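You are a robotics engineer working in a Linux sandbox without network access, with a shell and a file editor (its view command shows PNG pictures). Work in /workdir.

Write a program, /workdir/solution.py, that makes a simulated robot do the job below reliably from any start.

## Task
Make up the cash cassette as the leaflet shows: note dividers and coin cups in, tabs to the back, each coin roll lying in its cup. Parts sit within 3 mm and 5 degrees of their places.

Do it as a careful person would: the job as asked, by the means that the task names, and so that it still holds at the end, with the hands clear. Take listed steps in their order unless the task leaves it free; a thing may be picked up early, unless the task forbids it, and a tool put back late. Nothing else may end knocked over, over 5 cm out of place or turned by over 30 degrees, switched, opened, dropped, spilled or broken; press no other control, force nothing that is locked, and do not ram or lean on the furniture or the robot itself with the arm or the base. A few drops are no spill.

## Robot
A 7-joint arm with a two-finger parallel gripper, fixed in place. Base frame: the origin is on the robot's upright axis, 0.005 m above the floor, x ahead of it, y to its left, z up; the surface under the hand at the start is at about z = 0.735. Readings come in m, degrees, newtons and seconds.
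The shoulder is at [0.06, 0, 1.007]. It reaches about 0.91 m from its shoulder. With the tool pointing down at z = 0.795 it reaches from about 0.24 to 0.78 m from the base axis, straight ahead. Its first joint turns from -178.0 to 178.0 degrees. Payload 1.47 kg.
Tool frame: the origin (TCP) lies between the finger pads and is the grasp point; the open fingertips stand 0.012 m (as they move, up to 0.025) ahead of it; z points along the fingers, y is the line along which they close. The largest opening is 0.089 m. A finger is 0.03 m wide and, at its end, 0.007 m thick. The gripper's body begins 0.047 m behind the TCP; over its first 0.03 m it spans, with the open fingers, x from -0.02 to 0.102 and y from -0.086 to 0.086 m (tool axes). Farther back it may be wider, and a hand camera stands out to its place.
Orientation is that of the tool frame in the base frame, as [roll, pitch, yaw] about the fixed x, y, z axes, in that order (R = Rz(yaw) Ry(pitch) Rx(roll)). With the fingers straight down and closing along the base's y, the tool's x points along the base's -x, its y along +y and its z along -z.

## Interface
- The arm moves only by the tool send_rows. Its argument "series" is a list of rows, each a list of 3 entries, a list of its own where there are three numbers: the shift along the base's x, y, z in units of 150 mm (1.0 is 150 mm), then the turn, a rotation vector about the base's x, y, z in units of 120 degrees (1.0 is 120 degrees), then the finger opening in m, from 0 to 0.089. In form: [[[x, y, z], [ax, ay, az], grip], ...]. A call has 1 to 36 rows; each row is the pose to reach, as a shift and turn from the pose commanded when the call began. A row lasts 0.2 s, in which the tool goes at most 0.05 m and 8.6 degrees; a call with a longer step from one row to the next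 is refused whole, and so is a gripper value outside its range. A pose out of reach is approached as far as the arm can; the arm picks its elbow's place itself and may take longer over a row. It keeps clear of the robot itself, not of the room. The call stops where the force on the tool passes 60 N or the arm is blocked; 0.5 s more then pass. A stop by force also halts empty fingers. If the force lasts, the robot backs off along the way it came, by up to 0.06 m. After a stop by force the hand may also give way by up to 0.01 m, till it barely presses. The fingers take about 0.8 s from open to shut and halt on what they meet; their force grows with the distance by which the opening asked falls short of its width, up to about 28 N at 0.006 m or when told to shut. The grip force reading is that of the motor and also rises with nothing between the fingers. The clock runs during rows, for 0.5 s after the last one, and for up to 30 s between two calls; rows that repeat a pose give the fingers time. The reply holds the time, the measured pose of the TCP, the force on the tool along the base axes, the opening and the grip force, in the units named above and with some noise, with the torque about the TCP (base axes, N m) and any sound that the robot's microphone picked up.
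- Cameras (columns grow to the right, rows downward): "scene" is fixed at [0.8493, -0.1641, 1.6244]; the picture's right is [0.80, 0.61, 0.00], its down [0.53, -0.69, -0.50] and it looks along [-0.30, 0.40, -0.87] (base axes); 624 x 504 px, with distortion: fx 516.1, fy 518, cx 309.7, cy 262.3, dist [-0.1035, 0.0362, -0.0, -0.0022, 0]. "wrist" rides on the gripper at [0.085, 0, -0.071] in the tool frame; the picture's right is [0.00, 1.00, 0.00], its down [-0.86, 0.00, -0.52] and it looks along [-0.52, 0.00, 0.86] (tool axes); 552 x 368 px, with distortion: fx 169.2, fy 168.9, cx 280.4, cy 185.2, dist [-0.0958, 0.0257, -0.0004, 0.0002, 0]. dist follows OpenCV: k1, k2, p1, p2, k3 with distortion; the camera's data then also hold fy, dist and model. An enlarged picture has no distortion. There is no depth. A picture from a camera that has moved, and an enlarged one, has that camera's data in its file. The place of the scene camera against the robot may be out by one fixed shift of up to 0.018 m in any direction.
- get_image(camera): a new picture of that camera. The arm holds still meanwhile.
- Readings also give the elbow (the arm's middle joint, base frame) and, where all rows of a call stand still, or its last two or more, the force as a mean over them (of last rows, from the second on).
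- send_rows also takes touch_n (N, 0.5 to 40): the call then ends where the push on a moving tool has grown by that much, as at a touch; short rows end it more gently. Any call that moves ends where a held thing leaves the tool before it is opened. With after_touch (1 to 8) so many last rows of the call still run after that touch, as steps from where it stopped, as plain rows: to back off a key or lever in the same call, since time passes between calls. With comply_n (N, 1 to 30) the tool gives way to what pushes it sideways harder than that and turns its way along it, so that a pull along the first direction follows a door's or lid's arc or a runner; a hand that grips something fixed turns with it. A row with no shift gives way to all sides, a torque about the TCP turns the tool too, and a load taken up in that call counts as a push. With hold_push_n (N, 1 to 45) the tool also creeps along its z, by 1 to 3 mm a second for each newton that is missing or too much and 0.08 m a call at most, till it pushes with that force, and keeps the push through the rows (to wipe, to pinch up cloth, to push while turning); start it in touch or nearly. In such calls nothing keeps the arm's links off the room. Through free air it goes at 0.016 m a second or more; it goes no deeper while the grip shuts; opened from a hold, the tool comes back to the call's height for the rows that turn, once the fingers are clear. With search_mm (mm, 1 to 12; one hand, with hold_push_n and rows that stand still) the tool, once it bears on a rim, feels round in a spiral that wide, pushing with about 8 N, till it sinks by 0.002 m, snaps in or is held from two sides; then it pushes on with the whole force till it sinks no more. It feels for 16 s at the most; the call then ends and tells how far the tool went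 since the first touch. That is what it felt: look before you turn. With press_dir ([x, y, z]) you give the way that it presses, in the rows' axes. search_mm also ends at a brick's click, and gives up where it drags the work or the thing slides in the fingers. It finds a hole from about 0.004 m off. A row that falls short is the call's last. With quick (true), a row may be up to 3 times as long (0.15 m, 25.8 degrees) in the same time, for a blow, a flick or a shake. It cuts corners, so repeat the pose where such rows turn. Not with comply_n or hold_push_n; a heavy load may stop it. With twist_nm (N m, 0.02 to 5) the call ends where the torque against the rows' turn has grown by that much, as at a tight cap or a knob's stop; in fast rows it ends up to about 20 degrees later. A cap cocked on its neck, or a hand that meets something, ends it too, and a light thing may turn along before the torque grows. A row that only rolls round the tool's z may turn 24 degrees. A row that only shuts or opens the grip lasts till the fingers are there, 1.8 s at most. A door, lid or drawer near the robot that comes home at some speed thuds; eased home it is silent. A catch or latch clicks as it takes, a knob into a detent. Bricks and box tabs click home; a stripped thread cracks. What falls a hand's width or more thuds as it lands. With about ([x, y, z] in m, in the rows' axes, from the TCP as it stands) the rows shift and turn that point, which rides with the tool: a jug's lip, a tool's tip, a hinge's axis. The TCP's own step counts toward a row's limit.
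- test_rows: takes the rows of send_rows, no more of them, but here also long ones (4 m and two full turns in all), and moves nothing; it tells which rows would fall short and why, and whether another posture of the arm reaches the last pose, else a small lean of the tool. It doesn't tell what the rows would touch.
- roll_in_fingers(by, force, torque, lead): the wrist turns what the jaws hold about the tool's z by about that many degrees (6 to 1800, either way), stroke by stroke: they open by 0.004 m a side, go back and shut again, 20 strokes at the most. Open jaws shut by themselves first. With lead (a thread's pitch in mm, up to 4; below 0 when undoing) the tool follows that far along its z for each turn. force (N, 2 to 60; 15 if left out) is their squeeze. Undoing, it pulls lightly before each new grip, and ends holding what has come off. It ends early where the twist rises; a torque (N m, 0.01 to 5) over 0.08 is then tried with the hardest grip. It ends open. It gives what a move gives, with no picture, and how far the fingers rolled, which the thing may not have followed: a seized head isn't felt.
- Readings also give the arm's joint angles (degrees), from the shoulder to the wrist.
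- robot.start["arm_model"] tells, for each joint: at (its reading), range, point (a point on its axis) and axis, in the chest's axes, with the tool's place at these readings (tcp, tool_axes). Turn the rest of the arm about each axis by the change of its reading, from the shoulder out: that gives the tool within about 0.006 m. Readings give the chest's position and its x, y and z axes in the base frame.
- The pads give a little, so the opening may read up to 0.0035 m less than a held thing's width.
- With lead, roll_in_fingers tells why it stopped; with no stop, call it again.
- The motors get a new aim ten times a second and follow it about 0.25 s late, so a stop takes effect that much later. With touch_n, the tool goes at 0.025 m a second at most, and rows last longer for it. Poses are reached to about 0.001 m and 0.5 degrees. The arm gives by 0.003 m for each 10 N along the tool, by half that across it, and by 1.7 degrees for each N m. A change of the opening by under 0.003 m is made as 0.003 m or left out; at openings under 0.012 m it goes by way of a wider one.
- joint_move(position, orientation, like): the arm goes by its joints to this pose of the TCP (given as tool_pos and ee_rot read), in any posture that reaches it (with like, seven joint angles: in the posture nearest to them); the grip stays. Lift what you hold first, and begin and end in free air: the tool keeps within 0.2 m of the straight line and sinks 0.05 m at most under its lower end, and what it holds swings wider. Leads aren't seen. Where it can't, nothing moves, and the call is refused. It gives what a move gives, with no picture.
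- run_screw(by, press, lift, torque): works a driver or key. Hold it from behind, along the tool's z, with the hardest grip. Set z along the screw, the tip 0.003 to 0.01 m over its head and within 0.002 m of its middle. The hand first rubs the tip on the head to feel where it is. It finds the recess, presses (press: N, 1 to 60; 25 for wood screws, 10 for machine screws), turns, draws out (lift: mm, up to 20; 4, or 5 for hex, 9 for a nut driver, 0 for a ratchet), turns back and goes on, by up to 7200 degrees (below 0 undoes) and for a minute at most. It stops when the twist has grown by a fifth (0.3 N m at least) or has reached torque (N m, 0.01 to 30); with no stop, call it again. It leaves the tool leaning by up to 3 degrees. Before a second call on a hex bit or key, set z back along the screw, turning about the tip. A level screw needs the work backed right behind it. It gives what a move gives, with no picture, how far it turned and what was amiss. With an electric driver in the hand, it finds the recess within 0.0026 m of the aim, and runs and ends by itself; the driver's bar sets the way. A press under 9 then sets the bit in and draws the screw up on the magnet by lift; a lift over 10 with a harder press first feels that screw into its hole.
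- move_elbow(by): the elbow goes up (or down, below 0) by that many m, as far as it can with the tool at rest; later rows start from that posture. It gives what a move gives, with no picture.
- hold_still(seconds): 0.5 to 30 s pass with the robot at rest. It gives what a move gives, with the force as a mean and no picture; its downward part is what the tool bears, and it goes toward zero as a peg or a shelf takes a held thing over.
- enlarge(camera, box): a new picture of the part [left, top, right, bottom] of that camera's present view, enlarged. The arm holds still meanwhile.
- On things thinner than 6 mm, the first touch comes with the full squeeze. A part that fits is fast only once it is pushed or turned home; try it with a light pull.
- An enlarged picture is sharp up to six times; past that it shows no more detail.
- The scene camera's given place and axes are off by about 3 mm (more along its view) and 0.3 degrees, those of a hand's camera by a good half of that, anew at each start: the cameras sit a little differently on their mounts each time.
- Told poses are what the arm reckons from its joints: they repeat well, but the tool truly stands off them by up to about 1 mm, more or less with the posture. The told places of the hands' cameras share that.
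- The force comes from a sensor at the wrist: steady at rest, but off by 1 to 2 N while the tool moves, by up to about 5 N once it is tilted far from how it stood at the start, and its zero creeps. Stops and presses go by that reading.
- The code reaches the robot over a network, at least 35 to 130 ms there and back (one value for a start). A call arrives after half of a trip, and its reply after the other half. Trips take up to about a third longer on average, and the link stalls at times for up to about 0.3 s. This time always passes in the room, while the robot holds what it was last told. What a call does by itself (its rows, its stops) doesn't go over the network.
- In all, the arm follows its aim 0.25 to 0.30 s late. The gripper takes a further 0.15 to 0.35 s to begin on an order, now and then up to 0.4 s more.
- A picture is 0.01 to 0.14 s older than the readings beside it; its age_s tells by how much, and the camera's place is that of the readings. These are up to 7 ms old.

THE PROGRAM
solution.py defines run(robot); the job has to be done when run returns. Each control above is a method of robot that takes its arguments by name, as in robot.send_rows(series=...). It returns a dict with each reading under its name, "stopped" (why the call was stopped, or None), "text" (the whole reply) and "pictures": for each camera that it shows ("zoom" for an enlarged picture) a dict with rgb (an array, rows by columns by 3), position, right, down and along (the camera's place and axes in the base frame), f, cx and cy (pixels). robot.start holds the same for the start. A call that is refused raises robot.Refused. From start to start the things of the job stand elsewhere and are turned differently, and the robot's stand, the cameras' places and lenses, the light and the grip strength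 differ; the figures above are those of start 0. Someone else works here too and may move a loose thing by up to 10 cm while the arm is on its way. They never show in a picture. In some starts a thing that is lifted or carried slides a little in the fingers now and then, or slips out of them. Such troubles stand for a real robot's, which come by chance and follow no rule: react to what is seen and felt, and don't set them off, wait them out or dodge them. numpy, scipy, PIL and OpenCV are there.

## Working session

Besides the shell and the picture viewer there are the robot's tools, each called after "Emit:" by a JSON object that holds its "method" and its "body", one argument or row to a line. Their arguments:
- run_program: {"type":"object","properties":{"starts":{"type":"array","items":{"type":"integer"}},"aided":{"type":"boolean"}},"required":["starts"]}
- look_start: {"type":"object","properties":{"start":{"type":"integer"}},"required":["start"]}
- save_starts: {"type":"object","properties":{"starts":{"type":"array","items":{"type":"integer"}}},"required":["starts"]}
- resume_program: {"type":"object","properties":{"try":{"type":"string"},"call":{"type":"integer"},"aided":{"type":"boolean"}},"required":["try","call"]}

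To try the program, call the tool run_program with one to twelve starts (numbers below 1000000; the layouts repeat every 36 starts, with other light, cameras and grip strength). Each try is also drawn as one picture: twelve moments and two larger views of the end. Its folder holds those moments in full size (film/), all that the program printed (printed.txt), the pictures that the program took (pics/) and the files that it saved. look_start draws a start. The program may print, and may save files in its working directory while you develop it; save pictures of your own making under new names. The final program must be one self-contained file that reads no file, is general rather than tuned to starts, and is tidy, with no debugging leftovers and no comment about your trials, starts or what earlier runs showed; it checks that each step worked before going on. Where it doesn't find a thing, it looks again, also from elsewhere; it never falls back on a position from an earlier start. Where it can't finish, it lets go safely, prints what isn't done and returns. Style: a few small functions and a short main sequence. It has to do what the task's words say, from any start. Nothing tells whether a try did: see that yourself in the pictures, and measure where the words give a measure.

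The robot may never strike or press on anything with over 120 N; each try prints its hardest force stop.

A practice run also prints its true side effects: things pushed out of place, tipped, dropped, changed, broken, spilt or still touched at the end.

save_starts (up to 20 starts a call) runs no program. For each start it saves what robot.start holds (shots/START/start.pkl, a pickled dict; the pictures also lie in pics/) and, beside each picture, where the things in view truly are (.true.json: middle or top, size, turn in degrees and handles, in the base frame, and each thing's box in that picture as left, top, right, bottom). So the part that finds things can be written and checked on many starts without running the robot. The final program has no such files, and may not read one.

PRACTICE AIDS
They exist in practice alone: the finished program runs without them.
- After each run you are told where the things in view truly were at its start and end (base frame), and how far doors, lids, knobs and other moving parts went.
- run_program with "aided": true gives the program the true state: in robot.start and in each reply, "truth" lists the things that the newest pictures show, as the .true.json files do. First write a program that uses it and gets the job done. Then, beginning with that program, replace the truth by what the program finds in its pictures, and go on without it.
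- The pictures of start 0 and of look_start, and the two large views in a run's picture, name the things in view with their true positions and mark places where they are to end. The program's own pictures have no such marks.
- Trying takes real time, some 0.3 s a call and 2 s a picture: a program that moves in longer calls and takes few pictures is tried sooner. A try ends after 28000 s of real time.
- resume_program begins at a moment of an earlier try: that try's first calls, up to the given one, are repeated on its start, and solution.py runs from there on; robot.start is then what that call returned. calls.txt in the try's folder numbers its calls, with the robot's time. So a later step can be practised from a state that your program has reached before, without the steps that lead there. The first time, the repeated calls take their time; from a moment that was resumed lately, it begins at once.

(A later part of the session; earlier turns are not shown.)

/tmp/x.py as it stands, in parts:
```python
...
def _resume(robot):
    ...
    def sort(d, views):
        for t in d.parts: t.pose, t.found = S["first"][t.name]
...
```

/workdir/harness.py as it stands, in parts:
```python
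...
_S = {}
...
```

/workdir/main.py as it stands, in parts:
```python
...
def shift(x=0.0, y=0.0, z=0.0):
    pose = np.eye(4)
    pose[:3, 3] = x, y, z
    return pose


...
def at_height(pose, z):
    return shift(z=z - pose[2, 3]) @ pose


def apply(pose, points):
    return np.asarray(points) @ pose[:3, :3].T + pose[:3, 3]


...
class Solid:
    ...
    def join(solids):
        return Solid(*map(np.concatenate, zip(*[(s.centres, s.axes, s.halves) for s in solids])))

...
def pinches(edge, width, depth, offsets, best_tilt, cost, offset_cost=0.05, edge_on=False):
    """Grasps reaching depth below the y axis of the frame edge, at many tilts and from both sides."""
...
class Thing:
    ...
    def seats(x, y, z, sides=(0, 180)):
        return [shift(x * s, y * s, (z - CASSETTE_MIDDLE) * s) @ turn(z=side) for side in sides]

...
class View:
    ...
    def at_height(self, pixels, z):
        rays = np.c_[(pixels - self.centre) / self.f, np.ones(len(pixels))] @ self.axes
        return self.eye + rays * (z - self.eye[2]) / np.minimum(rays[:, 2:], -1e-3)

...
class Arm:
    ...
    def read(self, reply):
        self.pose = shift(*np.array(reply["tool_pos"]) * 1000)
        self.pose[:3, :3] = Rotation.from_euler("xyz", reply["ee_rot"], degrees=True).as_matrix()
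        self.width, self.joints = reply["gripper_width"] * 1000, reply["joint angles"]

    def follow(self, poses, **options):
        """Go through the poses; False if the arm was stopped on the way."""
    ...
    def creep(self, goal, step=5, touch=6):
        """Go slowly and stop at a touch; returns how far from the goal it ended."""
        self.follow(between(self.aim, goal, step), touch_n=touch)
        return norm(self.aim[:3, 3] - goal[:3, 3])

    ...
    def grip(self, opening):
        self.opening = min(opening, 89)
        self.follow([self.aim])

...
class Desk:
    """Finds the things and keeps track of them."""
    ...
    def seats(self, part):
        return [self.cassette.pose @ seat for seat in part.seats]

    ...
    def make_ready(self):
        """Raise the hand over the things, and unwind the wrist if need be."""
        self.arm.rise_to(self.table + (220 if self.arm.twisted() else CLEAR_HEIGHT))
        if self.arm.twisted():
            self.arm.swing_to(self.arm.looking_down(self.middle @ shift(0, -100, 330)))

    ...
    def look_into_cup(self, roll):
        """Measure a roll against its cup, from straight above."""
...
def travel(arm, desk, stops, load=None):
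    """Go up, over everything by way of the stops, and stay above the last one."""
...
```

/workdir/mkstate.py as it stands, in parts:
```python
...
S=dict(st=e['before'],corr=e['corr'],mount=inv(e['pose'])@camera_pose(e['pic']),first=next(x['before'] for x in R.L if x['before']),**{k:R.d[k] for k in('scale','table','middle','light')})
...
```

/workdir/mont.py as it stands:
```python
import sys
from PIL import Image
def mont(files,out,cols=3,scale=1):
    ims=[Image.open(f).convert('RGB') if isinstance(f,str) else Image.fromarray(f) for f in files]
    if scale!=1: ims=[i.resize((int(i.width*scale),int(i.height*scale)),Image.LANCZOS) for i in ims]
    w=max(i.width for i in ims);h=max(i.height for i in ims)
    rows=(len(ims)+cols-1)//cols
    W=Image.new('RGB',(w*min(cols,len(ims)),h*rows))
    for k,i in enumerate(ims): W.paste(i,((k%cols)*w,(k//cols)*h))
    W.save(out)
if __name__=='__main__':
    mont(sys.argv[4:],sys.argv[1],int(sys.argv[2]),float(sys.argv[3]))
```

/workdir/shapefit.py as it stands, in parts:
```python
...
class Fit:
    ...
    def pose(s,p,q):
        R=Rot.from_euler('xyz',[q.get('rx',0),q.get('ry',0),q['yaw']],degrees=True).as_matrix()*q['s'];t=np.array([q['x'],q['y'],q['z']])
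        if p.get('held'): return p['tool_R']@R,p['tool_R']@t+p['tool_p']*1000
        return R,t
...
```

```bash
cd /workdir && cat harness.py; cat build.sh; cat x3.py; cat mkstate.py; cat runs/023_start125/printed.txt | tail -150 | cut -c1-200
```

```text
# ======================= dev harness
import pickle, time, traceback
np.set_printoptions(precision=1, suppress=True, linewidth=220)
_LOG = []
_S = {}
def _rel(a, b):
    d = inv(a) @ b
    return np.r_[d[:3, 3], Rotation.from_matrix(d[:3, :3]).as_rotvec(degrees=True)]
def _state():
    d = _S.get("desk")
    if d is None or not hasattr(d, "parts"): return None
    return {t.name: (None if t.pose is None else t.pose.copy(), t.found) for t in [d.cassette] + d.parts}
class _Robot:
    def __init__(s, r): s.r = r; s.start = r.start; s.Refused = r.Refused; s.n = 0
    def __getattr__(s, k):
        def f(**kw):
            s.n += 1
            if _LOG and "after" not in _LOG[-1]: _LOG[-1]["after"] = _state()
            r = getattr(s.r, k)(**kw); s.last = r
            if "tool_pos" in r:
                _S["clock"] = r["clock"]
                print(f"  #{s.n} {k} n={len(kw.get('series', []))} {'T' if 'touch_n' in kw else ''} t={r['clock']} p={np.array(r['tool_pos'])*1000} F={r['contact_force']} M={r['ft_torque']} g={r['gripper_width']*1000:.1f} q={np.round(r['joint angles']).astype(int)}", r["stopped"] or "")
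                extra = [l for l in r["text"].splitlines() if any(w in l.lower() for w in ("sound", "reach", "thud", "left", "slip", "click", "heard"))]
                if extra: print("    TEXT", extra)
            return r
        return f
def _wrap(owner, name, before=None, after=None):
    old = owner[name] if isinstance(owner, dict) else getattr(owner, name)
    def new(*a, **k):
        b = before(*a, **k) if before else None
        r = old(*a, **k)
        if after: after(r, b, *a, **k)
        return r
    if isinstance(owner, dict): owner[name] = new
    else: setattr(owner, name, new)
def _pic(v, b, arm, *a):
    p = dict(arm.robot.last["pictures"]["zoom"]); p["png"] = cv2.imencode(".png", p.pop("rgb"))[1]
    d = _S.get("desk")
    _LOG.append(dict(pic=p, pose=arm.pose, aim=arm.aim, width=arm.width, corr=arm.correction, truth=arm.robot.last.get("truth"), before=_state(),
                     call=arm.robot.n, part=_S.get("part"), clock=_S.get("clock")))
    print(f"  #{arm.robot.n} PIC {len(_LOG)-1} pose-aim {np.r_[arm.pose[:3,3]-arm.aim[:3,3], turn_between(arm.aim, arm.pose)]}")
_wrap(Arm, "picture", after=_pic)
_wrap(Desk, "__init__", before=lambda d, *a: _S.update(desk=d), after=lambda r, b, d, *a: print("DESK", d.scale, d.table, d.arm.correction[:3, 3], d.arm.light.grey, d.arm.light.table, "missing", [p.name for p in d.parts if not p.found]))
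def _ms(m): return f"{m.support:.2f}/{m.prominence:.2f}"
def _note(d, thing, m):
    if not hasattr(d, "fixed"): return
    e = _rel(thing.pose, m.pose)
    if not _S.get("tracking"): print(f"      note {thing.name} {_ms(m)} {e}", "LOST" * (not m.fair()), "UNSURE" * (not m.sure()))
    elif not m.sure() or abs(e).max() > 2 or thing.name == "cassette": print(f"      track {thing.name} {_ms(m)} {e}", "LOST" * (not m.fair()))
_wrap(Desk, "note", before=_note)
def _match(m, b, d, thing, pose, views, freedom, **k):
    if len(views) == 1 and thing.name == _S.get('part'):
        print(f"      {'hover' if thing.found else 'held'} {_ms(m)} {_rel(pose, m.pose)}"); _LOG[-1]["match"] = (thing.name, pose, m.pose)
_wrap(Desk, "match", after=_match)
_wrap(Desk, "match_tumbled", after=lambda m, b, d, p, *a: print(f"      tumbled {p.name} {_ms(m)} {_rel(d.middle, m.pose)}"))
_wrap(Desk, "examine", before=lambda d, t, g: (print(f"  EXAMINE {t.name} {_rel(d.middle, g)}"), _S.setdefault("exam", []).append((len(_LOG), t.name, g))))
_wrap(Desk, "track", before=lambda *a, **k: _S.update(tracking=1), after=lambda *a, **k: _S.update(tracking=0))
def _plan(arm, d, part, p):
    t = p.grasp.tool
    print(f"  PLAN {part.name} at {(inv(d.middle) @ part.pose)[:3, 3]} up {np.round(part.pose[2, :3], 2).tolist()} to {(inv(d.middle) @ p.goal)[:3, 3]} up {np.round(p.goal[2, :3]).astype(int)} tilt {np.degrees(np.arccos([-(q @ t)[2, 2] for q in (part.pose, p.goal)])).round()} tcp {t[:3, 3]} z {np.round(t[:3, 2], 2).tolist()} w {p.grasp.width:.1f} open {p.opening:.1f} drop {p.drop} cost {p.cost:.1f}")
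_wrap(globals(), "pick", before=_plan)
_wrap(globals(), "lower", after=lambda r, b, a, z, s: r > 1 and print(f"{_S['part']}: short {r:.1f}"))
_wrap(globals(), "install", before=lambda a, d, p: (_S.update(part=p.name), print("== ", p.name, _S.get("clock"))),
      after=lambda r, b, a, d, p: print("RESULT", p.name, d.seated(p), min((_rel(s, p.pose) for s in d.seats(p)), key=norm) if p.found else None))
_wrap(Arm, "follow", after=lambda r, b, arm, *a, **k: r and print(f"        err {np.r_[arm.pose[:3,3]-arm.aim[:3,3], turn_between(arm.aim, arm.pose)]}"))
_W = {'2 euro':'two euro','1 euro':'one euro','50 cent':'fifty cent','20 cent':'twenty cent','10 cent':'ten cent','5 cent':'five cent','2 cent':'two cent','1 cent':'one cent'}
def _incup(r, b, d, p):
    T = {t["name"]: np.array(t["centre"]) * 1000 for t in d.arm.robot.last.get("truth") or []}; n = _W[p.name[:-5]]
    true = (T[n + " coin roll"] - T[n + " coin cup"]) @ d.cassette.pose[:3, :2] if n + " coin roll" in T and n + " coin cup" in T else None
    print("INCUP", p.name, r, _rel(d.seats(p)[0], p.pose)[:2], "true", true)
_wrap(Desk, "look_into_cup", after=_incup)
def _truth(arm, word): return [(t["name"], t["centre"], t["yaw"], t["tilt"]) for t in arm.robot.last.get("truth") or [] if word in t["name"]]
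_run = run
def run(robot):
    t = time.process_time()
    try: _run(_Robot(robot))
    except Exception: print("CRASH", traceback.format_exc())
    d = _S.get("desk")
    pickle.dump(dict(log=_LOG, end=_state(), exam=_S.get("exam"), **{k: getattr(d, k, None) for k in ("scale", "table", "middle", "cup_places", "slots")}, light=vars(d.arm.light) if d else None, fixed=[(x.centres, x.axes, x.halves) for x in getattr(d, "fixed", []) + getattr(d, "rack", [])]), open("log.pkl", "wb"))
    print("END cpu", round(time.process_time() - t), "clock", _S.get("clock"))
    print("\n" * 3000)
cat main.py harness.py $1 > solution.py && python3 -c "import solution"
def _nudge(arm, desk, roll, tx, ty, press, amp, gap, over):
    seat = desk.seats(roll)[0]
    x, y, _ = apply(inv(seat), roll.pose[:3, 3])
    touch = min(pinches(shift(z=roll.shape.half[0]), gap, 0, (0,), 0, 0), key=lambda g: g.cost).tool
    top = seat @ shift(x, y) @ touch
    desk.make_ready(); arm.grip(gap); arm.move(shift(z=60) @ top, shift(z=8) @ top)
    s = arm.creep(shift(z=-7) @ top, step=1, touch=3); z = s - 7 - press
    P = lambda: apply(inv(seat), arm.pose[:3, 3])
    arm.follow([seat @ shift(x, y, z) @ touch]); p0 = P(); f0 = arm.robot.last["contact_force"]
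    n = int(abs(x - tx) * 2.5 / amp) + 2 if amp else 0
    pts = [(x, y)] + [(u, amp * (-1) ** k) for k, u in enumerate(np.linspace(x, tx, n))]
    pts.append(np.array([tx, ty]) + over * unit(np.array([tx, ty]) - pts[-1]))
    way = [seat @ shift(u, v, z) @ touch for u, v in pts]
    arm.follow([p for a, b in chain(*way) for p in between(a, b, 2) + [b]]); p1 = P(); f1 = arm.robot.last["contact_force"]
    arm.move(shift(z=12) @ arm.aim, step=2)
    desk.look_into_cup(roll); x2 = apply(inv(seat), roll.pose[:3, 3])[:2]
    print(f"EXP {roll.name[:5]} gap {gap} amp {amp}: {x:.1f},{y:.1f} -> {tx},{ty} got {x2} | z {s-7:.1f} F {f0[2]} {f1} d", p1 - p0)
def _exp(robot):
    arm, desk = _resume(robot)
    for k, gap, amp in ((3, 12.5, 0), (2, 12.5, 0), (0, 12.5, 0), (5, 12.5, 0), (5, 0, 4), (4, 0, 4), (6, 0, 4), (7, 0, 4)):
        roll = desk.rolls[k]; _S["part"] = roll.name; desk.look_into_cup(roll)
        for tx, ty in ((0, 0), (-3, 3), (0, 0), (3, 0), (0, 0)):
            _nudge(arm, desk, roll, tx, ty, 5, amp, gap, 1)
_run = _exp
# mkstate.py RUN_start picidx -> state.py with _resume(robot) giving (arm, desk); resume at the call printed
from lg import *
import base64
R=Run(sys.argv[1]);i=int(sys.argv[2]);e=R.L[i]
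S=dict(st=e['before'],corr=e['corr'],mount=inv(e['pose'])@camera_pose(e['pic']),first=next(x['before'] for x in R.L if x['before']),**{k:R.d[k] for k in('scale','table','middle','light')})
open('state.py','w').write(f'''
import base64
def _resume(robot):
    S = pickle.loads(base64.b64decode({base64.b64encode(pickle.dumps(S))!r}))
    arm = Arm.__new__(Arm); arm.robot, arm.correction, arm.light, arm.mount = robot, S["corr"], Light(), S["mount"]; vars(arm.light).update(S["light"])
    arm.read(robot.start); arm.aim, arm.opening = arm.pose, 89
    arm.swing_to(at_height(arm.pose, S["table"] + 230))
    def measure(d):
        d.scale, d.table, d.middle = S["scale"], S["table"], S["middle"]
        d.cassette = Thing("cassette", "black", cassette_shape(d.scale), 30 * d.scale, pose=S["st"]["cassette"][0], found=True); return []
    def sort(d, views):
        for t in d.parts: t.pose, t.found = S["first"][t.name]
    Desk.measure_cassette, Desk.sort_parts = measure, sort
    d = Desk(arm)
    for t in d.parts: t.pose, t.found = S["st"][t.name]
    return arm, d
''');print('resume at call',e['call']-1)
```

```bash
cd /workdir && grep -v "^$" runs/023_start125/printed.txt | grep -n "INCUP\|== \|RESULT" | cut -c1-160 | tail -90; sed -n 829,884p main.py
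```

```text
929:INCUP 10 cent roll True [ 2.5 -1.9] true None
947:INCUP 10 cent roll True [ 3.5 -1.6] true None
965:INCUP 10 cent roll True [ 3.5 -1.6] true None
983:INCUP 10 cent roll True [ 3.5 -1.6] true None
1001:INCUP 10 cent roll True [ 3.5 -1.6] true None
1019:INCUP 10 cent roll True [ 3.5 -1.4] true None
1037:INCUP 10 cent roll True [ 3.5 -1.4] true None
1055:INCUP 10 cent roll True [ 3.5 -1.4] true None
1073:INCUP 10 cent roll True [ 3.3 -1.4] true None
1091:INCUP 10 cent roll True [ 3.3 -1.4] true None
1092:RESULT 10 cent roll False [ 3.3 -1.4  0.   0.  -0.  -0.5]
1093:==  5 cent roll 912.8
1163:INCUP 5 cent roll True [ 3.  -1.6] true None
1181:INCUP 5 cent roll True [-1.5  6.7] true None
1199:INCUP 5 cent roll True [-1.   7.4] true None
1217:INCUP 5 cent roll True [-1.   7.4] true None
1235:INCUP 5 cent roll True [-0.8  7.7] true None
1253:INCUP 5 cent roll True [-0.2  7.4] true None
1271:INCUP 5 cent roll True [-0.2  7.4] true None
1289:INCUP 5 cent roll True [-0.2  7.2] true None
1307:INCUP 5 cent roll True [-0.   7.4] true None
1308:RESULT 5 cent roll False [-0.   7.4  0.   0.  -0.   0. ]
1309:==  2 cent roll 1168.9
1355:INCUP 2 cent roll True [-6.8 -0.8] true None
1373:INCUP 2 cent roll True [-0.7  4.4] true None
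1391:INCUP 2 cent roll True [0.5 7.9] true None
1409:INCUP 2 cent roll True [1.  6.9] true None
1427:INCUP 2 cent roll True [1.  7.4] true None
1445:INCUP 2 cent roll True [1.  7.2] true None
1463:INCUP 2 cent roll True [1.3 7.7] true None
1481:INCUP 2 cent roll True [1.  7.2] true None
1499:INCUP 2 cent roll True [1.2 7.7] true None
1517:INCUP 2 cent roll True [1.5 7.7] true None
1518:RESULT 2 cent roll False [ 1.5  7.7  0.   0.  -0.   0. ]
1519:==  1 cent roll 1442.8
1563:INCUP 1 cent roll True [ 1.2 -1.1] true None
1564:RESULT 1 cent roll True [ 1.2 -1.1  0.  -0.   0.   0.5]
1565:==  2 euro roll 1475.3
1570:INCUP 2 euro roll True [ 0.5 -0.6] true None
1571:RESULT 2 euro roll True [ 0.5 -0.6  0.   0.  -0.   2.5]
1572:==  1 euro roll 1478.3
1577:INCUP 1 euro roll True [-0.2 -1.4] true None
1578:RESULT 1 euro roll True [-0.2 -1.4  0.   0.  -0.  -0.5]
1579:==  50 cent roll 1480.3
1584:INCUP 50 cent roll True [ 0.2 -0.3] true None
1585:RESULT 50 cent roll True [ 0.2 -0.3  0.   0.   0.   0. ]
1586:==  20 cent roll 1482.1
1591:INCUP 20 cent roll True [-0.2 -1. ] true None
1592:RESULT 20 cent roll True [-0.2 -1.  -0.  -0.   0.   0. ]
1593:==  10 cent roll 1483.6
1598:INCUP 10 cent roll True [ 3.5 -1.4] true None
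1616:INCUP 10 cent roll True [ 3.2 -1.4] true None
1634:INCUP 10 cent roll True [ 3.3 -1.4] true None
1652:INCUP 10 cent roll True [ 3.3 -1.1] true None
1670:INCUP 10 cent roll True [ 3.3 -1.1] true None
1688:INCUP 10 cent roll True [ 3.2 -1.1] true None
1706:INCUP 10 cent roll True [ 3.2 -1.1] true None
1724:INCUP 10 cent roll True [ 3.  -1.1] true None
1742:INCUP 10 cent roll True [ 3.  -1.1] true None
1760:INCUP 10 cent roll True [ 3.  -0.9] true None
1778:INCUP 10 cent roll True [ 3.  -1.1] true None
1779:RESULT 10 cent roll False [ 3.  -1.1  0.  -0.   0.  -0.5]
1780:==  5 cent roll 1741.2
1785:INCUP 5 cent roll True [-0.3  7.4] true None
1803:INCUP 5 cent roll True [-0.   7.4] true None
1821:INCUP 5 cent roll True [-0.   7.2] true None
1839:INCUP 5 cent roll True [-0.   7.2] true None
1857:INCUP 5 cent roll True [0.  7.4] true None
1875:INCUP 5 cent roll True [0.5 7.4] true None
1893:INCUP 5 cent roll True [0.8 7.4] true None
1911:INCUP 5 cent roll True [0.8 7.4] true None
1929:INCUP 5 cent roll True [1.  7.4] true None
1947:INCUP 5 cent roll True [1.  7.4] true None
1965:INCUP 5 cent roll True [0.7 7.2] true None
1966:RESULT 5 cent roll False [ 0.7  7.2  0.  -0.  -0.   0. ]
1967:==  2 cent roll 2006.9
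1972:INCUP 2 cent roll True [1.5 7.7] true None
1990:INCUP 2 cent roll True [1.8 7.7] true None
2008:INCUP 2 cent roll True [1.8 7.4] true None
2026:INCUP 2 cent roll True [2.  7.2] true None
2044:INCUP 2 cent roll True [2.  7.2] true None
2062:INCUP 2 cent roll True [2.2 4.2] true None
2080:INCUP 2 cent roll True [2.2 6.4] true None
2098:INCUP 2 cent roll True [2.2 5.9] true None
2116:INCUP 2 cent roll True [ 2.  -0.1] true None
2134:INCUP 2 cent roll True [1.8 0.2] true None
2135:RESULT 2 cent roll True [ 1.8  0.2 -0.   0.   0.  -0.5]
2136:==  1 cent roll 2249.9
2141:INCUP 1 cent roll True [ 1.  -1.3] true None
2142:RESULT 1 cent roll True [ 1.  -1.3  0.  -0.  -0.   0.5]
class Desk:
    """Finds the things and keeps track of them."""

    def __init__(self, arm):
        self.arm = arm
        views = self.measure_cassette()
        self.dividers, self.cups, self.rolls = make_parts(self.scale)
        self.parts, self.cup_of = self.dividers + self.cups + self.rolls, dict(zip(self.rolls, self.cups))
        self.leaflet = self.middle @ shift(y=100 * self.scale) @ turn(x=-18)
        self.fixed = [Solid.of([(-260, 260, 0, 30, 0, 350)]).at(self.leaflet),
                      Solid.of([(-900, 900, -400, 600, -50, -3)]).at(self.middle)]
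        self.slots, self.rack = [], []
        for part in self.parts:
            part.pose = self.middle
        self.survey(self.dividers, views)
        found = [divider for divider in self.dividers if divider.found]
        self.slots = sorted((divider.pose for divider in found), key=lambda pose: norm(pose[:2, 3]))
        for divider, slot in zip(found, self.slots):
            divider.pose = slot
            self.rack.append(Solid.of([(-15, 15, -50, 50, 0, 16)], self.scale).at(at_height(slot, self.table)))
        self.survey(self.cups, views)
        self.survey(self.rolls, views)
        self.cup_places = [cup.pose for cup in self.cups if cup.found]

    def measure_cassette(self):
        """Find the cassette, and by it the table's height, the things' scale and the light's colour."""
        rough = seek_cassette(self.arm)
        self.middle = unscaled(rough) @ shift(z=-CASSETTE_MIDDLE)
        self.arm.calibrate([self.middle @ shift(x, -90, 240) for x in (0, -150, 150)])
        views = self.overview()
        pose, _ = fit(cassette_shape(1.0), rough, views, UNSIZED, axes=self.middle[:3, :3],
                      searches=([1, 2, 6], ABOUT_Z))
        self.scale, self.middle = norm(pose[:3, 0]), unscaled(pose @ shift(z=-CASSETTE_MIDDLE))
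        self.table = self.middle[2, 3]
        self.cassette = Thing("cassette", "black", cassette_shape(self.scale), CASSETTE_MIDDLE * self.scale,
                              pose=unscaled(pose), found=True)
        self.arm.light.measure(views[3], self.cassette)
        return views

    def survey(self, parts, views):
        """Find the parts, long ones first, in the overview or else from close by; tell them apart by shade."""
        for part in sorted(parts, key=lambda part: -part.shape.half.max()):
            self.note(part, self.best_match(part, self.guesses(part, views), views, RESTING))
        for part in parts:
            if not part.found:
                self.search(part, views)
        for colour in ("warm", "plain"):
            group = [part for part in parts if part.colour == colour]
            seen = [(shade_of(part, views), part.pose) for part in group if part.found]
            owners = min(itertools.permutations(group, len(seen)),
                         key=lambda order: sum((part.shade - shade) ** 2 for part, (shade, _) in zip(order, seen)))
            for part in group:
                part.found = part in owners
            for part, (_, pose) in zip(owners, seen):
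                part.pose = at_height(pose, self.table + part.rest)
```

```bash
cd /workdir && grep -v "^$" runs/023_start125/printed.txt | awk '/==  5 cent roll/{c++} c==1' | head -120 | cut -c1-190
```

```text
==  5 cent roll 912.8
  EXAMINE 5 cent roll [ -92.6 -217.6   11.4   -0.     0.  -168.7]
  #503 send_rows n=8  t=915.5 p=[281.  283.5 898.9] F=[-0.3, 0.1, 1.0] M=[-0.04, -0.02, -0.01] g=88.7 q=[ 58 -23  -5 154  -8  39  21] 
        err [ 0.2 -0.9 -0.5 -0.1  0.1 -0.2]
  #504 PIC 113 pose-aim [ 0.4 -1.  -0.6 -0.   0.2 -0.2]
  #505 send_rows n=6  t=917.4 p=[391.3 141.1 899.1] F=[-0.2, 0.1, 0.9] M=[-0.05, 0.0, -0.02] g=88.7 q=[ 48 -25 -27 154 -13  40  -6] 
        err [ 0.3 -1.  -0.3 -0.   0.2 -0.3]
  #506 PIC 114 pose-aim [ 0.5 -1.3 -0.3  0.   0.2 -0.3]
      track 2 cent roll 0.82/0.82 [-2.  -1.1  0.  -0.  -0.  -0.3] 
      note 5 cent roll 0.95/0.72 [-0.8 -0.2  0.8 -0.4 -0.   0. ]  
  PLAN 5 cent roll at [ -91.8 -217.3   12.2] up [-0.0, -0.01, 1.0] to [ 79.1 -37.1  22.1] up [0 0 1] tilt [0. 0.] tcp [ 0.  -0.  19.5] z [-0.0, 0.0, -1.0] w 22.5 open 38.5 drop 21.5 cost 4.3
  #507 send_rows n=5  t=919.4 p=[377.7 245.  873.8] F=[-0.4, 0.1, 0.9] M=[-0.02, -0.04, 0.0] g=38.4 q=[ 60  -6 -22 140  -3  46 -12] 
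        err [ 0.  -0.1 -0.2 -0.3  0.1 -0.1]
  #508 send_rows n=15 T t=923.0 p=[377.6 244.1 799.5] F=[-0.3, 0.2, 1.2] M=[-0.03, -0.03, 0.01] g=38.4 q=[ 59   5 -21 143   3  32 -17] 
        err [-0.1 -1.  -1.  -0.3  0.1 -0.2]
  #509 PIC 115 pose-aim [-0.  -1.2 -0.8 -0.2  0.1 -0.1]
      hover 0.10/-0.09 [-0.3  2.   0.  -0.  -0.   0. ]
      hover 0.09/-0.09 [-1.4  2.5  0.  -0.   0.  -0.1]
5 cent roll: it has been moved
  EXAMINE 5 cent roll [ -91.8 -217.3   12.2   -0.1    0.7 -168.7]
  #510 send_rows n=4  t=924.5 p=[377.5 244.2 873.9] F=[-0.5, 0.2, 0.9] M=[-0.04, -0.05, 0.0] g=38.4 q=[ 58  -6 -20 140  -3  46 -12] 
        err [-0.2 -0.9 -0.1 -0.2  0.  -0.2]
  #511 send_rows n=5  t=926.1 p=[281.4 283.1 899. ] F=[-0.3, 0.2, 0.9] M=[-0.06, -0.02, -0.01] g=88.4 q=[ 61 -23  -8 154 -10  39  23] 
        err [-0.2 -1.1 -0.4 -0.1 -0.2 -0.1]
  #512 PIC 116 pose-aim [-0.2 -1.1 -0.3 -0.1 -0.  -0.1]
  #513 send_rows n=6  t=928.1 p=[391.2 140.5 899.5] F=[-0.5, 0.0, 1.1] M=[-0.02, -0.04, -0.02] g=88.4 q=[ 51 -26 -30 154 -16  40  -4] 
        err [-0.4 -1.2  0.1 -0.1 -0.  -0.1]
  #514 PIC 117 pose-aim [-0.2 -1.2  0.  -0.1  0.  -0.1]
  #515 send_rows n=4  t=929.9 p=[364.1 233.7 915.3] F=[-0.3, 0.0, 1.0] M=[-0.01, -0.03, 0.01] g=88.4 q=[ 59 -13 -21 138  -6  55   4] 
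        err [ 0.1 -0.4 -0.2 -0.2 -0.1  0.1]
  #516 PIC 118 pose-aim [ 0.3 -0.6 -0.3 -0.1  0.1  0.1]
  #517 send_rows n=3  t=931.2 p=[336.3 212.3 898.5] F=[-0.3, 0.2, 0.9] M=[-0.04, -0.01, -0.02] g=88.4 q=[ 55 -27 -18 156 -13  40  10] 
        err [-0.3 -0.7 -0.9 -0.   0.2 -0. ]
  #518 PIC 119 pose-aim [-0.1 -0.8 -0.8  0.   0.2 -0.1]
      note 5 cent roll 0.90/0.64 [-48.3 -61.   -0.    0.8   0.  -42.3]  
  PLAN 5 cent roll at [ -56.4 -148.    12.7] up [-0.0, 0.01, 1.0] to [ 79.1 -37.1  22.1] up [0 0 1] tilt [0. 0.] tcp [ 0.  -0.  19.5] z [-0.0, 0.0, -1.0] w 22.5 open 38.5 drop 21.5 cost 4.3
  #519 send_rows n=7  t=934.2 p=[453.3 264.  873.2] F=[-0.5, -0.1, 1.0] M=[0.0, -0.05, 0.01] g=38.1 q=[ 54   8 -20 124   4  49  21] 
        err [-0.1 -0.2 -0.8  0.1  0.3 -0.1]
  #520 send_rows n=15 T t=937.8 p=[453.5 263.5 800. ] F=[-0.6, -0.2, 1.0] M=[0.01, -0.07, 0.0] g=38.1 q=[ 55  17 -21 127  11  38  16] 
        err [ 0.1 -0.7 -0.9  0.1  0.2 -0.1]
  #521 PIC 120 pose-aim [ 0.2 -0.8 -0.9  0.2  0.3 -0.1]
      hover 0.76/0.78 [-1.   0.6 -0.  -0.  -0.  -0. ]
      hover 0.79/0.78 [-1.1  0.6 -0.  -0.  -0.  -0. ]
  #522 send_rows n=9 T t=940.3 p=[453.1 263.7 775.6] F=[-0.5, -0.1, 1.0] M=[0.0, -0.05, 0.0] g=38.1 q=[ 54  21 -20 127  13  35  14] 
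        err [-0.3 -0.5 -0.6  0.2  0.2 -0.1]
  #523 send_rows n=1  t=941.7 p=[453.1 263.7 775.7] F=[-0.6, -0.5, 2.0] M=[0.02, -0.2, -0.02] g=23.1 q=[ 54  20 -20 127  13  35  14] 
        err [-0.3 -0.5 -0.5  0.2  0.2 -0.1]
  #524 send_rows n=4  t=943.2 p=[453.1 262.9 800.6] F=[-0.5, 0.1, -1.1] M=[-0.03, -0.06, 0.0] g=23.1 q=[ 55  17 -21 127  10  38  16] 
        err [-0.3 -1.3 -0.3  0.2  0.2 -0.1]
  #525 send_rows n=6  t=945.0 p=[453.3 263.5 853.7] F=[-0.5, 0.0, -1.1] M=[0.0, -0.05, -0.01] g=23.1 q=[ 55  10 -22 125   6  46  19] 
        err [-0.1 -0.7 -0.3  0.2  0.2 -0. ]
  #526 send_rows n=12  t=948.0 p=[625.4 234.1 853.7] F=[-0.6, -0.1, -1.0] M=[0.0, -0.07, 0.01] g=23.1 q=[ 38  35 -20  89  14  58 -26] 
        err [-0.5 -0.8 -0.3 -0.1 -0.  -0.3]
  #527 send_rows n=9 T t=950.4 p=[626.  234.1 812.2] F=[-0.6, -0.1, -0.8] M=[0.0, -0.06, 0.01] g=23.1 q=[ 38  39 -19  90  15  53 -27] 
        err [ 0.1 -0.8  0.1 -0.1 -0.  -0.3]
  #528 PIC 121 pose-aim [ 0.3 -0.9 -0.2 -0.1  0.1 -0.3]
      held 0.60/0.67 [-0.  0. -0.  0. -0.  0.]
      note cassette 0.72/1.00 [ 0.5 -0.6 -0.1  0.   0.  -0.1]  UNSURE
  #529 send_rows n=2  t=951.8 p=[625.9 234.1 811.6] F=[-0.6, 0.0, -1.1] M=[-0.01, -0.06, 0.0] g=23.1 q=[ 38  39 -19  90  14  53 -28] 
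        err [ 0.6 -1.  -0.5 -0.2  0.2  0. ]
  #530 send_rows n=2 T t=952.8 p=[625.2 234.1 807. ] F=[-0.7, 0.2, -1.1] M=[-0.04, -0.08, -0.01] g=23.1 q=[ 38  39 -19  91  15  52 -28] 
        err [-0.1 -1.  -0.2 -0.2  0.2  0. ]
  #531 send_rows n=1  t=954.1 p=[625.3 234.4 807. ] F=[-0.5, 0.1, 0.9] M=[-0.03, -0.06, -0.01] g=26.4 q=[ 38  39 -19  91  15  52 -28] 
        err [ 0.  -0.7 -0.2 -0.2  0.1  0. ]
  #532 send_rows n=4  t=955.5 p=[625.4 234.4 874.5] F=[-0.6, 0.0, 1.2] M=[-0.02, -0.07, 0.0] g=26.4 q=[ 38  34 -20  88  12  61 -26] 
        err [ 0.1 -0.7  0.5 -0.2  0.1  0. ]
  #533 send_rows n=6  t=957.3 p=[564.9 208.8 893.5] F=[-0.6, 0.0, 1.0] M=[-0.03, -0.04, -0.01] g=88.7 q=[ 47  11 -25 122   9  33  -6] 
        err [-0.8 -0.1 -0.1 -0.   0.   0.1]
  #534 PIC 122 pose-aim [-0.4 -0.4 -0.2  0.1  0.1  0.2]
      note cassette 0.82/1.00 [-0.   0.6  0.   0.  -0.   0.1]  
INCUP 5 cent roll True [ 3.  -1.6] true None
  #535 send_rows n=1  t=959.5 p=[565.4 208.7 893.5] F=[-0.5, -0.1, 1.2] M=[-0.03, -0.02, -0.01] g=0.0 q=[ 46  11 -25 122   9  33  -6] 
        err [-0.3 -0.2 -0.1 -0.   0.   0.1]
  #536 send_rows n=6  t=961.4 p=[626.4 230.3 873.5] F=[-0.6, 0.2, 1.0] M=[-0.05, -0.08, -0.01] g=0.0 q=[ 38  34 -21  88  13  61 -27] 
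        err [-0.4 -1.  -0.5 -0.2  0.1 -0.1]
  #537 send_rows n=13 T t=964.6 p=[627.3 230.4 813.2] F=[-0.4, 0.1, 1.2] M=[-0.02, -0.04, 0.01] g=0.0 q=[ 37  39 -19  90  14  53 -28] 
        err [ 0.5 -0.9 -0.4 -0.2  0.1 -0.1]
  #538 send_rows n=20 T t=968.2 p=[627.2 230.4 802.1] F=[-0.8, 0.0, 1.8] M=[-0.04, -0.07, 0.01] g=0.0 q=[ 37  40 -19  91  15  52 -28] stopped in row 15: the force on the tool changed by as m
  #539 send_rows n=20  t=972.8 p=[626.8 231.8 801.9] F=[-0.1, 0.3, 7.9] M=[-0.06, 0.0, 0.0] g=0.0 q=[ 37  40 -18  91  15  52 -28] 
  #540 send_rows n=20  t=977.4 p=[627.7 234.3 802. ] F=[1.8, 0.9, 6.8] M=[-0.05, -0.03, -0.02] g=0.0 q=[ 37  40 -18  91  14  52 -27] 
  #541 send_rows n=9  t=979.8 p=[625.1 233.6 809.2] F=[-0.7, 0.1, 1.2] M=[-0.03, -0.09, 0.01] g=0.0 q=[ 37  39 -18  91  14  53 -27] 
        err [-0.6  0.6  0.1  0.   0.   0. ]
  #542 send_rows n=4  t=981.2 p=[625.5 233.  874.5] F=[-0.6, 0.1, 1.1] M=[-0.02, -0.06, 0.0] g=0.0 q=[ 37  34 -19  88  12  61 -26] 
        err [-0.2 -0.   0.5  0.   0.   0. ]
  #543 send_rows n=6  t=983.1 p=[564.9 210.1 893.7] F=[-0.5, 0.0, 1.2] M=[-0.03, -0.01, -0.01] g=88.7 q=[ 46  11 -24 122   9  33  -6] 
        err [-1.3  0.8  0.1  0.2 -0.   0.2]
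  #544 PIC 123 pose-aim [-0.8  0.5 -0.2  0.3  0.1  0.2]
      note cassette 0.82/1.00 [ 0.1 -0.3  0.   0.  -0.  -0. ]  
INCUP 5 cent roll True [-1.5  6.7] true None
  #545 send_rows n=1  t=985.5 p=[565.3 209.9 893.6] F=[-0.6, 0.0, 1.0] M=[-0.04, -0.04, -0.02] g=0.0 q=[ 46  11 -24 122   9  33  -6] 
        err [-0.9  0.6 -0.   0.2  0.1  0.2]
  #546 send_rows n=6  t=987.3 p=[628.9 240.1 873.6] F=[-0.7, -0.1, 0.9] M=[0.01, -0.09, 0.0] g=0.0 q=[ 38  35 -20  86  13  61 -26] 
        err [-1.   0.3 -0.4  0.3  0.2  0.1]
  #547 send_rows n=13 T t=990.5 p=[629.8 240.2 813.3] F=[-0.6, 0.0, 1.1] M=[0.0, -0.06, 0.01] g=0.0 q=[ 37  40 -18  89  15  54 -27] 
        err [-0.1  0.4 -0.3  0.3  0.1  0.1]
  #548 send_rows n=20 T t=994.3 p=[629.8 240.  802.2] F=[-0.6, 0.1, 1.9] M=[-0.02, -0.08, 0.0] g=0.0 q=[ 37  41 -18  89  15  53 -28] stopped in row 16: the force on the tool changed by as mu
  #549 send_rows n=20  t=998.9 p=[627.  236.4 802. ] F=[1.5, 2.2, 7.1] M=[-0.03, -0.06, 0.01] g=0.0 q=[ 37  40 -18  91  15  51 -28] 
  #550 send_rows n=20  t=1003.5 p=[628.1 236.2 801.9] F=[-4.9, -1.9, 9.9] M=[-0.12, 0.12, -0.01] g=0.0 q=[ 36  40 -18  90  14  52 -28] 
  #551 send_rows n=13  t=1006.7 p=[624.5 234.  808.5] F=[-0.5, 0.0, 1.2] M=[0.0, -0.05, 0.0] g=0.0 q=[ 36  39 -18  91  14  52 -28] 
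        err [-0.5  0.2 -0.7  0.   0.   0. ]
  #552 send_rows n=4  t=1008.1 p=[624.3 234.  873.5] F=[-0.5, -0.1, 1.0] M=[0.0, -0.05, 0.01] g=0.0 q=[ 37  33 -18  88  12  60 -26] 
        err [-0.7  0.2 -0.5  0.   0.   0. ]
  #553 send_rows n=6  t=1010.0 p=[565.8 209.3 893.5] F=[-0.5, 0.0, 1.1] M=[-0.02, -0.03, -0.02] g=88.7 q=[ 46  11 -24 122   8  33  -5] 
        err [-0.2  0.2 -0.1 -0.1 -0.1 -0.3]
  #554 PIC 124 pose-aim [-0.4 -0.2 -0.5 -0.1 -0.1 -0.3]
      note cassette 0.81/1.00 [-0.1 -0.3 -0.   0.  -0.   0. ]  
INCUP 5 cent roll True [-1.   7.4] true None
  #555 send_rows n=1  t=1012.2 p=[565.5 209.3 893.3] F=[-0.5, 0.0, 1.0] M=[-0.03, -0.03, -0.01] g=0.0 q=[ 46  11 -24 122   8  33  -5] 
        err [-0.5  0.2 -0.3 -0.1 -0.2 -0.2]
  #556 send_rows n=6  t=1014.0 p=[630.5 239.8 874. ] F=[-0.5, -0.2, 1.1] M=[0.01, -0.06, -0.01] g=0.0 q=[ 38  35 -20  86  13  61 -26] 
        err [-0.  -0.  -0.  -0.1 -0.2 -0.1]
  #557 send_rows n=13 T t=1017.5 p=[630.3 239.4 813. ] F=[-0.8, -0.1, 1.1] M=[0.02, -0.12, -0.01] g=0.0 q=[ 37  40 -18  89  14  54 -26] 
        err [-0.2 -0.4 -0.6 -0.1 -0.2 -0.2]
  #558 send_rows n=20 T t=1021.1 p=[630.1 239.7 802.1] F=[-0.8, 0.1, 1.8] M=[-0.04, -0.06, 0.01] g=0.0 q=[ 37  41 -18  89  14  52 -27] stopped in row 15: the force on the tool changed by as 
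  #559 send_rows n=20  t=1025.7 p=[626.8 235.7 802. ] F=[1.5, 1.9, 7.3] M=[-0.02, -0.07, -0.01] g=0.0 q=[ 37  39 -17  91  14  51 -27] 
  #560 send_rows n=20  t=1030.3 p=[628.4 236.1 802. ] F=[-5.5, -2.7, 10.3] M=[-0.07, 0.07, 0.03] g=0.0 q=[ 36  40 -17  90  14  52 -27] 
  #561 send_rows n=13  t=1033.5 p=[624.6 233.4 808.6] F=[-0.7, -0.1, 0.7] M=[0.01, -0.08, 0.0] g=0.0 q=[ 36  38 -17  91  13  52 -27] 
        err [ 0.2 -0.  -0.5 -0.1 -0.1 -0. ]
  #562 send_rows n=4  t=1035.0 p=[624.2 233.3 873.8] F=[-0.6, -0.1, 0.9] M=[0.01, -0.07, 0.0] g=0.0 q=[ 37  33 -18  88  11  60 -25] 
        err [-0.2 -0.1 -0.2 -0.1 -0.1 -0. ]
```

```bash
cd /workdir && cat lg.py | head -40; python3 - <<'E'
import re,glob,collections,numpy as np
first=collections.defaultdict(list); seqs=[]
for d in sorted(glob.glob('runs/02[0-3]_start*')):
    try: t=open(d+'/printed.txt').read()
    except: continue
    seen=set()
    for blk in t.split('==  ')[1:]:
        name=' '.join(blk.split()[:3])
        if 'roll' not in name: continue
        xs=[tuple(map(float,m.split())) for m in re.findall(r'INCUP %s True \[(.*?)\]'%name,blk)]
        if name not in seen and xs:
            first[name].append(xs[0]); seen.add(name)
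            if len(xs)>1: seqs.append((d[5:],name,xs))
for k,v in first.items():
    v=np.array(v); print(k,len(v),'x',np.sort(v[:,0]).round(0).astype(int).tolist(),'y mean %.1f sd %.1f'%(v[:,1].mean(),v[:,1].std()))
for s in seqs:
    if '125' not in s[0]: print(s[0][-3:],s[1][:4],' '.join('%.1f,%.1f'%x for x in s[2]))
E
```

```text
from main import *
import main,pickle,glob,sys,time
from mont import mont
np.set_printoptions(precision=1,suppress=True,linewidth=220)
def rel(a,b):
    d=inv(a)@b;return np.r_[d[:3,3],Rotation.from_matrix(d[:3,:3]).as_rotvec(degrees=True)]
def draw(v,items,k=2):
    im=cv2.resize(np.clip(v.rgb*1.3,0,255).astype(np.uint8),None,fx=k,fy=k,interpolation=cv2.INTER_CUBIC)
    items=[(s,q) for s,q in items if q is not None]
    for sh,pose in items:
        P,_=sh.edges(apply(inv(pose),v.eye));P=apply(pose,P);P=P[v.shows(P,[s.solid.at(q) for s,q in items if q is not pose])]
        for x,y in (v.project(P)+.5)*k-.5: im[int(round(y)),int(round(x))]=(255,0,255)
    return im
class Run:
    def __init__(s,name):
        s.dir=sorted(glob.glob(f'runs/*{name}'))[-1];s.d=pickle.load(open(s.dir+'/log.pkl','rb'));s.L=s.d['log']
        s.light=Light();vars(s.light).update(s.d['light'])
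    def view(s,i):
        e=s.L[i];p=dict(e['pic']);p['rgb']=cv2.imdecode(p['png'],1)
        return View(p,camera_pose(p)@e['corr'],hand_solid(round(e['width'])).at(e['pose'],.5),s.light)
    def desk(s,i,when='before'):
        d=Desk.__new__(Desk);d.scale,d.table,d.middle=s.d['scale'],s.d['table'],s.d['middle']
        d.cassette=Thing('cassette','black',cassette_shape(d.scale),30*d.scale);d.dividers,d.cups,d.rolls=make_parts(d.scale);d.parts=d.dividers+d.cups+d.rolls;d.cup_of=dict(zip(d.rolls,d.cups))
        st=s.L[i].get(when) or s.d['end'];d.held=None
        for t in [d.cassette]+d.parts:
            t.pose,t.found=st[t.name]
        d.cup_places=s.d.get('cup_places',[]);f=next(e for e in s.L if e['before'])['before'];d.slots=s.d.get('slots') or [f[p.name][0] for p in d.dividers];d.leaflet=d.middle@shift(y=100*d.scale)@turn(x=-18)
        d.by={t.name:t for t in [d.cassette]+d.parts}
        d.fixed=[Solid(*x) for x in s.d.get('fixed',[])];d.fixed,d.rack=d.fixed[:2],d.fixed[2:];return d
    def show(s,idx,cols=3,k=1,over=True,out='v/a.png'):
        ims=[]
        for i in idx:
            d=s.desk(i,'after');m=s.L[i].get('match');im=draw(s.view(i),[(t.shape,t.pose) for t in d.others(None)]+([(d.by[m[0]].shape,m[2])] if m and not d.by[m[0]].found else []) if over else [],k)
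            cv2.putText(im,f"{i} #{s.L[i]['call']}",(3,14),0,.5,(255,255,0));ims.append(im)
        mont(ims,out,cols)
    def truth(s,i,word):
        return [(t['name'],t['centre'],t['yaw'],t['tilt'],t['foot_top_z']) for t in s.L[i]['truth'] if word in t['name']]
if __name__=='__main__':
    Run(sys.argv[1]).show([int(a) for a in sys.argv[2].split(',')],*[eval(a) for a in sys.argv[3:]])
2 euro roll 30 x [-1, 0, 0, 0, 0, 0, 0, 0, 0, 0, 0, 0, 0, 0, 0, 0, 1, 2, 2, 2, 3, 4, 4, 4, 4, 4, 4, 5, 5, 6] y mean -0.6 sd 0.9
1 euro roll 30 x [-4, -4, -2, -1, -1, -1, 0, 0, 0, 0, 0, 0, 0, 0, 0, 0, 1, 1, 1, 1, 1, 1, 1, 2, 2, 4, 4, 4, 4, 4] y mean -0.6 sd 0.8
50 cent roll 30 x [-5, -4, -4, -3, -2, -2, -1, 0, 0, 0, 0, 0, 0, 0, 0, 0, 0, 0, 0, 0, 1, 1, 1, 1, 2, 2, 4, 5, 5, 5] y mean -0.2 sd 0.4
20 cent roll 29 x [-5, -4, -4, -4, -4, -4, -4, -2, 0, 0, 0, 0, 0, 0, 0, 0, 0, 0, 0, 0, 1, 1, 1, 1, 2, 4, 4, 4, 4] y mean -0.5 sd 0.8
10 cent roll 30 x [-5, -5, -2, -2, -1, 0, 0, 0, 0, 0, 0, 0, 0, 0, 0, 0, 0, 0, 0, 1, 1, 1, 1, 1, 1, 2, 2, 2, 5, 6] y mean -0.6 sd 1.1
5 cent roll 30 x [-5, -5, -5, -4, -4, -4, -4, -4, -1, -1, -1, -1, 0, 0, 0, 0, 0, 0, 0, 0, 0, 0, 1, 1, 1, 1, 2, 3, 5, 5] y mean -0.7 sd 0.8
2 cent roll 30 x [-7, -5, -5, -4, -2, -1, -1, -1, 0, 0, 0, 0, 0, 0, 0, 0, 0, 0, 0, 0, 0, 0, 0, 1, 1, 2, 2, 2, 2, 7] y mean -0.5 sd 0.7
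1 cent roll 30 x [-6, -4, -4, -4, -3, -1, 0, 0, 0, 0, 0, 0, 0, 1, 1, 1, 1, 1, 1, 1, 2, 2, 3, 4, 4, 4, 5, 6, 6, 6] y mean -0.4 sd 0.7
100 50 c -3.2,-0.1 1.5,-0.3
101 2 eu 2.7,-1.3 -0.8,1.2
101 50 c 4.8,0.2 -0.3,0.5
101 5 ce -4.5,-1.4 1.0,0.3
101 1 ce -3.0,-0.2 0.8,-1.2
102 2 eu 2.3,-1.7 -0.8,0.6
103 2 eu 4.5,-2.1 -1.8,0.6
103 50 c 4.2,0.3 -1.5,0.1
103 20 c -3.5,0.1 2.0,0.1
103 2 ce -2.3,-1.6 -1.5,-1.1
103 1 ce 5.5,0.1 0.5,-0.9
104 50 c -4.8,-0.2 2.0,0.5
104 10 c 2.5,0.7 -0.0,-1.3
104 5 ce 5.0,-0.3 -0.2,-1.5
104 1 ce 3.8,0.7 0.7,-1.5
105 10 c -1.7,-1.3 0.5,-0.6
105 5 ce 0.5,-3.7 0.8,-0.5
105 1 ce 4.5,0.8 0.5,-1.2
106 1 eu -4.2,-0.7 3.2,1.5 -0.8,-1.7
106 5 ce -4.0,-0.3 -4.7,-0.3 2.0,-3.0 -0.2,-0.3
107 2 eu 5.2,-0.4 -1.0,0.1
107 20 c -4.5,-0.6 1.5,-0.1
107 5 ce -4.8,-0.6 1.7,-0.9
109 2 eu 5.7,-0.6 -0.8,0.9
109 50 c -2.5,-0.5 1.2,-0.0
109 20 c -4.3,0.3 1.2,0.3
110 2 eu 4.5,-0.4 1.0,-0.4
110 20 c 4.2,-2.2 0.7,0.8
110 10 c 1.0,-2.0 0.0,-0.7
110 1 ce 4.8,-1.7 1.0,-0.7
111 50 c -4.5,-1.1 -2.0,0.2
111 20 c -0.2,-2.6 1.5,2.4 -0.0,-1.1
112 2 eu 4.2,0.7 -0.8,-1.3
112 1 eu -4.2,0.3 -0.8,-0.7
112 10 c -5.0,-0.5 0.5,-0.8
112 5 ce -4.7,-0.0 1.0,-1.8
112 1 ce -3.8,-0.0 -1.5,-0.8
113 1 eu 4.3,-0.3 0.3,-0.6
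113 20 c -3.5,-0.9 0.7,0.4
113 10 c 5.5,-2.0 4.0,3.5 -0.0,-1.3
113 5 ce -4.5,-0.6 1.0,-0.9
114 20 c -3.8,0.1 1.0,0.4
115 1 eu 4.3,0.2 -1.0,-0.1
115 2 ce 6.8,-0.4 -1.5,-1.1
115 1 ce -6.2,-0.6 0.3,-1.1
116 2 eu 4.0,0.7 -0.5,-0.8
116 5 ce -4.0,0.3 0.2,-0.7
117 50 c -4.5,0.9 3.0,-0.1 1.7,0.4
118 2 eu 0.5,-2.0 0.2,-0.7
118 1 eu -2.5,-0.4 0.0,-0.4
118 5 ce -1.0,-2.1 0.2,-0.6
118 2 ce 0.0,-2.4 -0.0,-0.4
119 2 eu 4.5,-0.6 -0.5,0.4
119 10 c 5.0,-0.2 -2.5,-1.2 0.0,-1.2
120 2 eu 4.8,-1.0 -1.0,0.5
120 50 c 5.0,-0.6 -3.5,-0.1 -2.0,-0.1 -2.0,-0.1 -2.0,-0.1 -2.0,-0.1 -2.0,-0.4 -2.0,0.1 -1.7,0.1
120 5 ce 4.8,-0.5 1.0,2.5 0.5,1.3
121 20 c 4.3,-1.0 -2.5,-1.2 0.5,0.0
121 1 ce 6.2,-0.9 -1.0,-2.7 -0.2,-1.9
122 20 c 3.5,-1.1 -0.8,-0.6
122 10 c 0.3,-2.3 -0.0,-1.1
122 1 ce 3.0,-1.3 1.5,-1.6 -0.0,-2.1 -0.5,-1.3
123 1 eu 4.5,1.1 -1.0,-0.1
123 2 ce -5.2,0.4 1.2,-0.1
123 1 ce -3.8,-0.6 -1.0,0.1
124 50 c 2.3,-0.9 1.0,-0.6
124 20 c 2.0,-0.3 1.8,-0.1
124 1 ce 6.2,-0.2 0.2,0.1
126 50 c 4.7,-0.4 -0.3,-0.4
126 20 c -4.2,-0.6 -0.3,-0.4
126 1 ce -4.2,0.2 0.5,-1.6
134 2 eu 4.0,1.0 -0.7,-0.5
134 1 eu 4.2,0.5 -0.0,-0.0
134 20 c 3.7,-0.1 2.0,-0.4 0.3,-0.6
134 5 ce -5.0,-0.4 0.8,-0.9
134 1 ce 3.5,-0.9 1.0,-1.4
135 1 eu 1.5,-1.8 2.5,-0.8 -0.2,-0.6
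135 10 c -0.2,-2.7 -0.5,-0.2
135 5 ce -4.5,-0.7 0.0,-1.7
135 2 ce -4.8,-1.2 0.0,-1.0
145 1 eu 4.5,-0.2 -2.0,-0.7 -1.2,-0.2
145 10 c -5.3,-0.9 0.2,0.4
145 2 ce -3.5,-0.6 5.0,0.1 0.5,-1.1
```

```bash
cd /workdir
python3 - <<'E'
s=open('mkstate.py').read()
s=s.replace('''    def sort(d, views):
        for t in d.parts: t.pose, t.found = S["first"][t.name]
    Desk.measure_cassette, Desk.sort_parts = measure, sort''','''    def sort(d, parts, views):
        for t in parts: t.pose, t.found = S["first"][t.name]
    Desk.measure_cassette, Desk.survey = measure, sort''')
open('mkstate.py','w').write(s)
E
grep "PIC" runs/023_start125/printed.txt | tail -1; grep -n "PIC\|==  " runs/023_start125/printed.txt | grep -A1 "2 euro roll 1475"
```

```text
  #1051 PIC 186 pose-aim [-0.3  0.1 -0.3  0.2  0.2 -0.1]
1565:==  2 euro roll 1475.3
1568:  #747 PIC 150 pose-aim [ 0.3 -0.2 -0.1  0.1 -0.  -0.1]
```

```bash
cd /workdir && python3 mkstate.py 023_start125 150 && cat > x6.py <<'E'
def _stroke(arm, desk, roll, mode, press, hold, gap=0, amp=3, target=(0, 0)):
    seat, radius = desk.seats(roll)[0], roll.shape.half[0]
    offset = apply(inv(seat), roll.pose[:3, 3])[:2]; target = np.array(target, float)
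    if mode == "drag": places = [target]
    elif mode == "roll": places = [(2 * target[0] - offset[0], offset[1])]
    else: places = [(x, target[1] - amp * (-1) ** k) for k, x in enumerate(np.linspace(offset[0], target[0], 5))] + [target]
    tool = min(pinches(seat @ shift(*offset, radius), gap, 0, (0,), 0, 0), key=lambda t: t.cost).tool
    desk.make_ready(); arm.grip(gap); travel(arm, desk, [tool]); arm.creep(shift(z=12) @ tool)
    s = arm.creep(shift(z=-7) @ tool, step=1, touch=3)
    F = lambda: np.array(arm.robot.last["contact_force"]) @ seat[:3, :3]
    P = lambda: apply(inv(seat), arm.pose[:3, 3])
    start = arm.aim; fs = []
    way = [shift(*seat[:2, :2] @ (place - offset), 0 if hold else -press) @ start for place in [offset, *places]]
    if hold: arm.follow([arm.aim] * 8, hold_push_n=press)
    for w in way:
        arm.follow(arm.way([w], 2), **(dict(hold_push_n=press) if hold else {})); fs.append(np.r_[F(), P()])
    arm.follow(arm.way([shift(z=20) @ arm.aim], 3))
    if hold: arm.aim = at_height(arm.aim, arm.pose[2, 3])
    desk.look_into_cup(roll); x2 = apply(inv(seat), roll.pose[:3, 3])[:2]
    print(f"EXP {roll.name[:5]} {mode} press {press} hold {hold} gap {gap}: {offset} -> {target} got {x2}")
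    for f in fs: print("EXP       ", f)
def _exp(robot):
    arm, desk = _resume(robot)
    R = desk.rolls
    def go(k, *a, **kw):
        _S["part"] = R[k].name; _stroke(arm, desk, R[k], *a, **kw)
    for k in (4, 5, 6): desk.look_into_cup(R[k])
    go(5, "drag", 8, True); go(5, "drag", 14, True); go(5, "drag", 22, True)
    go(6, "drag", 7, False); go(6, "drag", 10, False); go(6, "drag", 13, False)
    go(4, "roll", 3, False, target=(-0.7, 0)); go(4, "roll", 3, False, target=(3.4, 0))
    go(4, "zig", 20, True); go(4, "zig", 20, True, target=(3, 0)); go(4, "zig", 10, False)
    go(5, "zig", 20, True, target=(-3, 0)); go(5, "zig", 10, False)
_run = _exp
E
cat state.py x6.py > /tmp/x.py && sh build.sh /tmp/x.py
```

```text
resume at call 746
```

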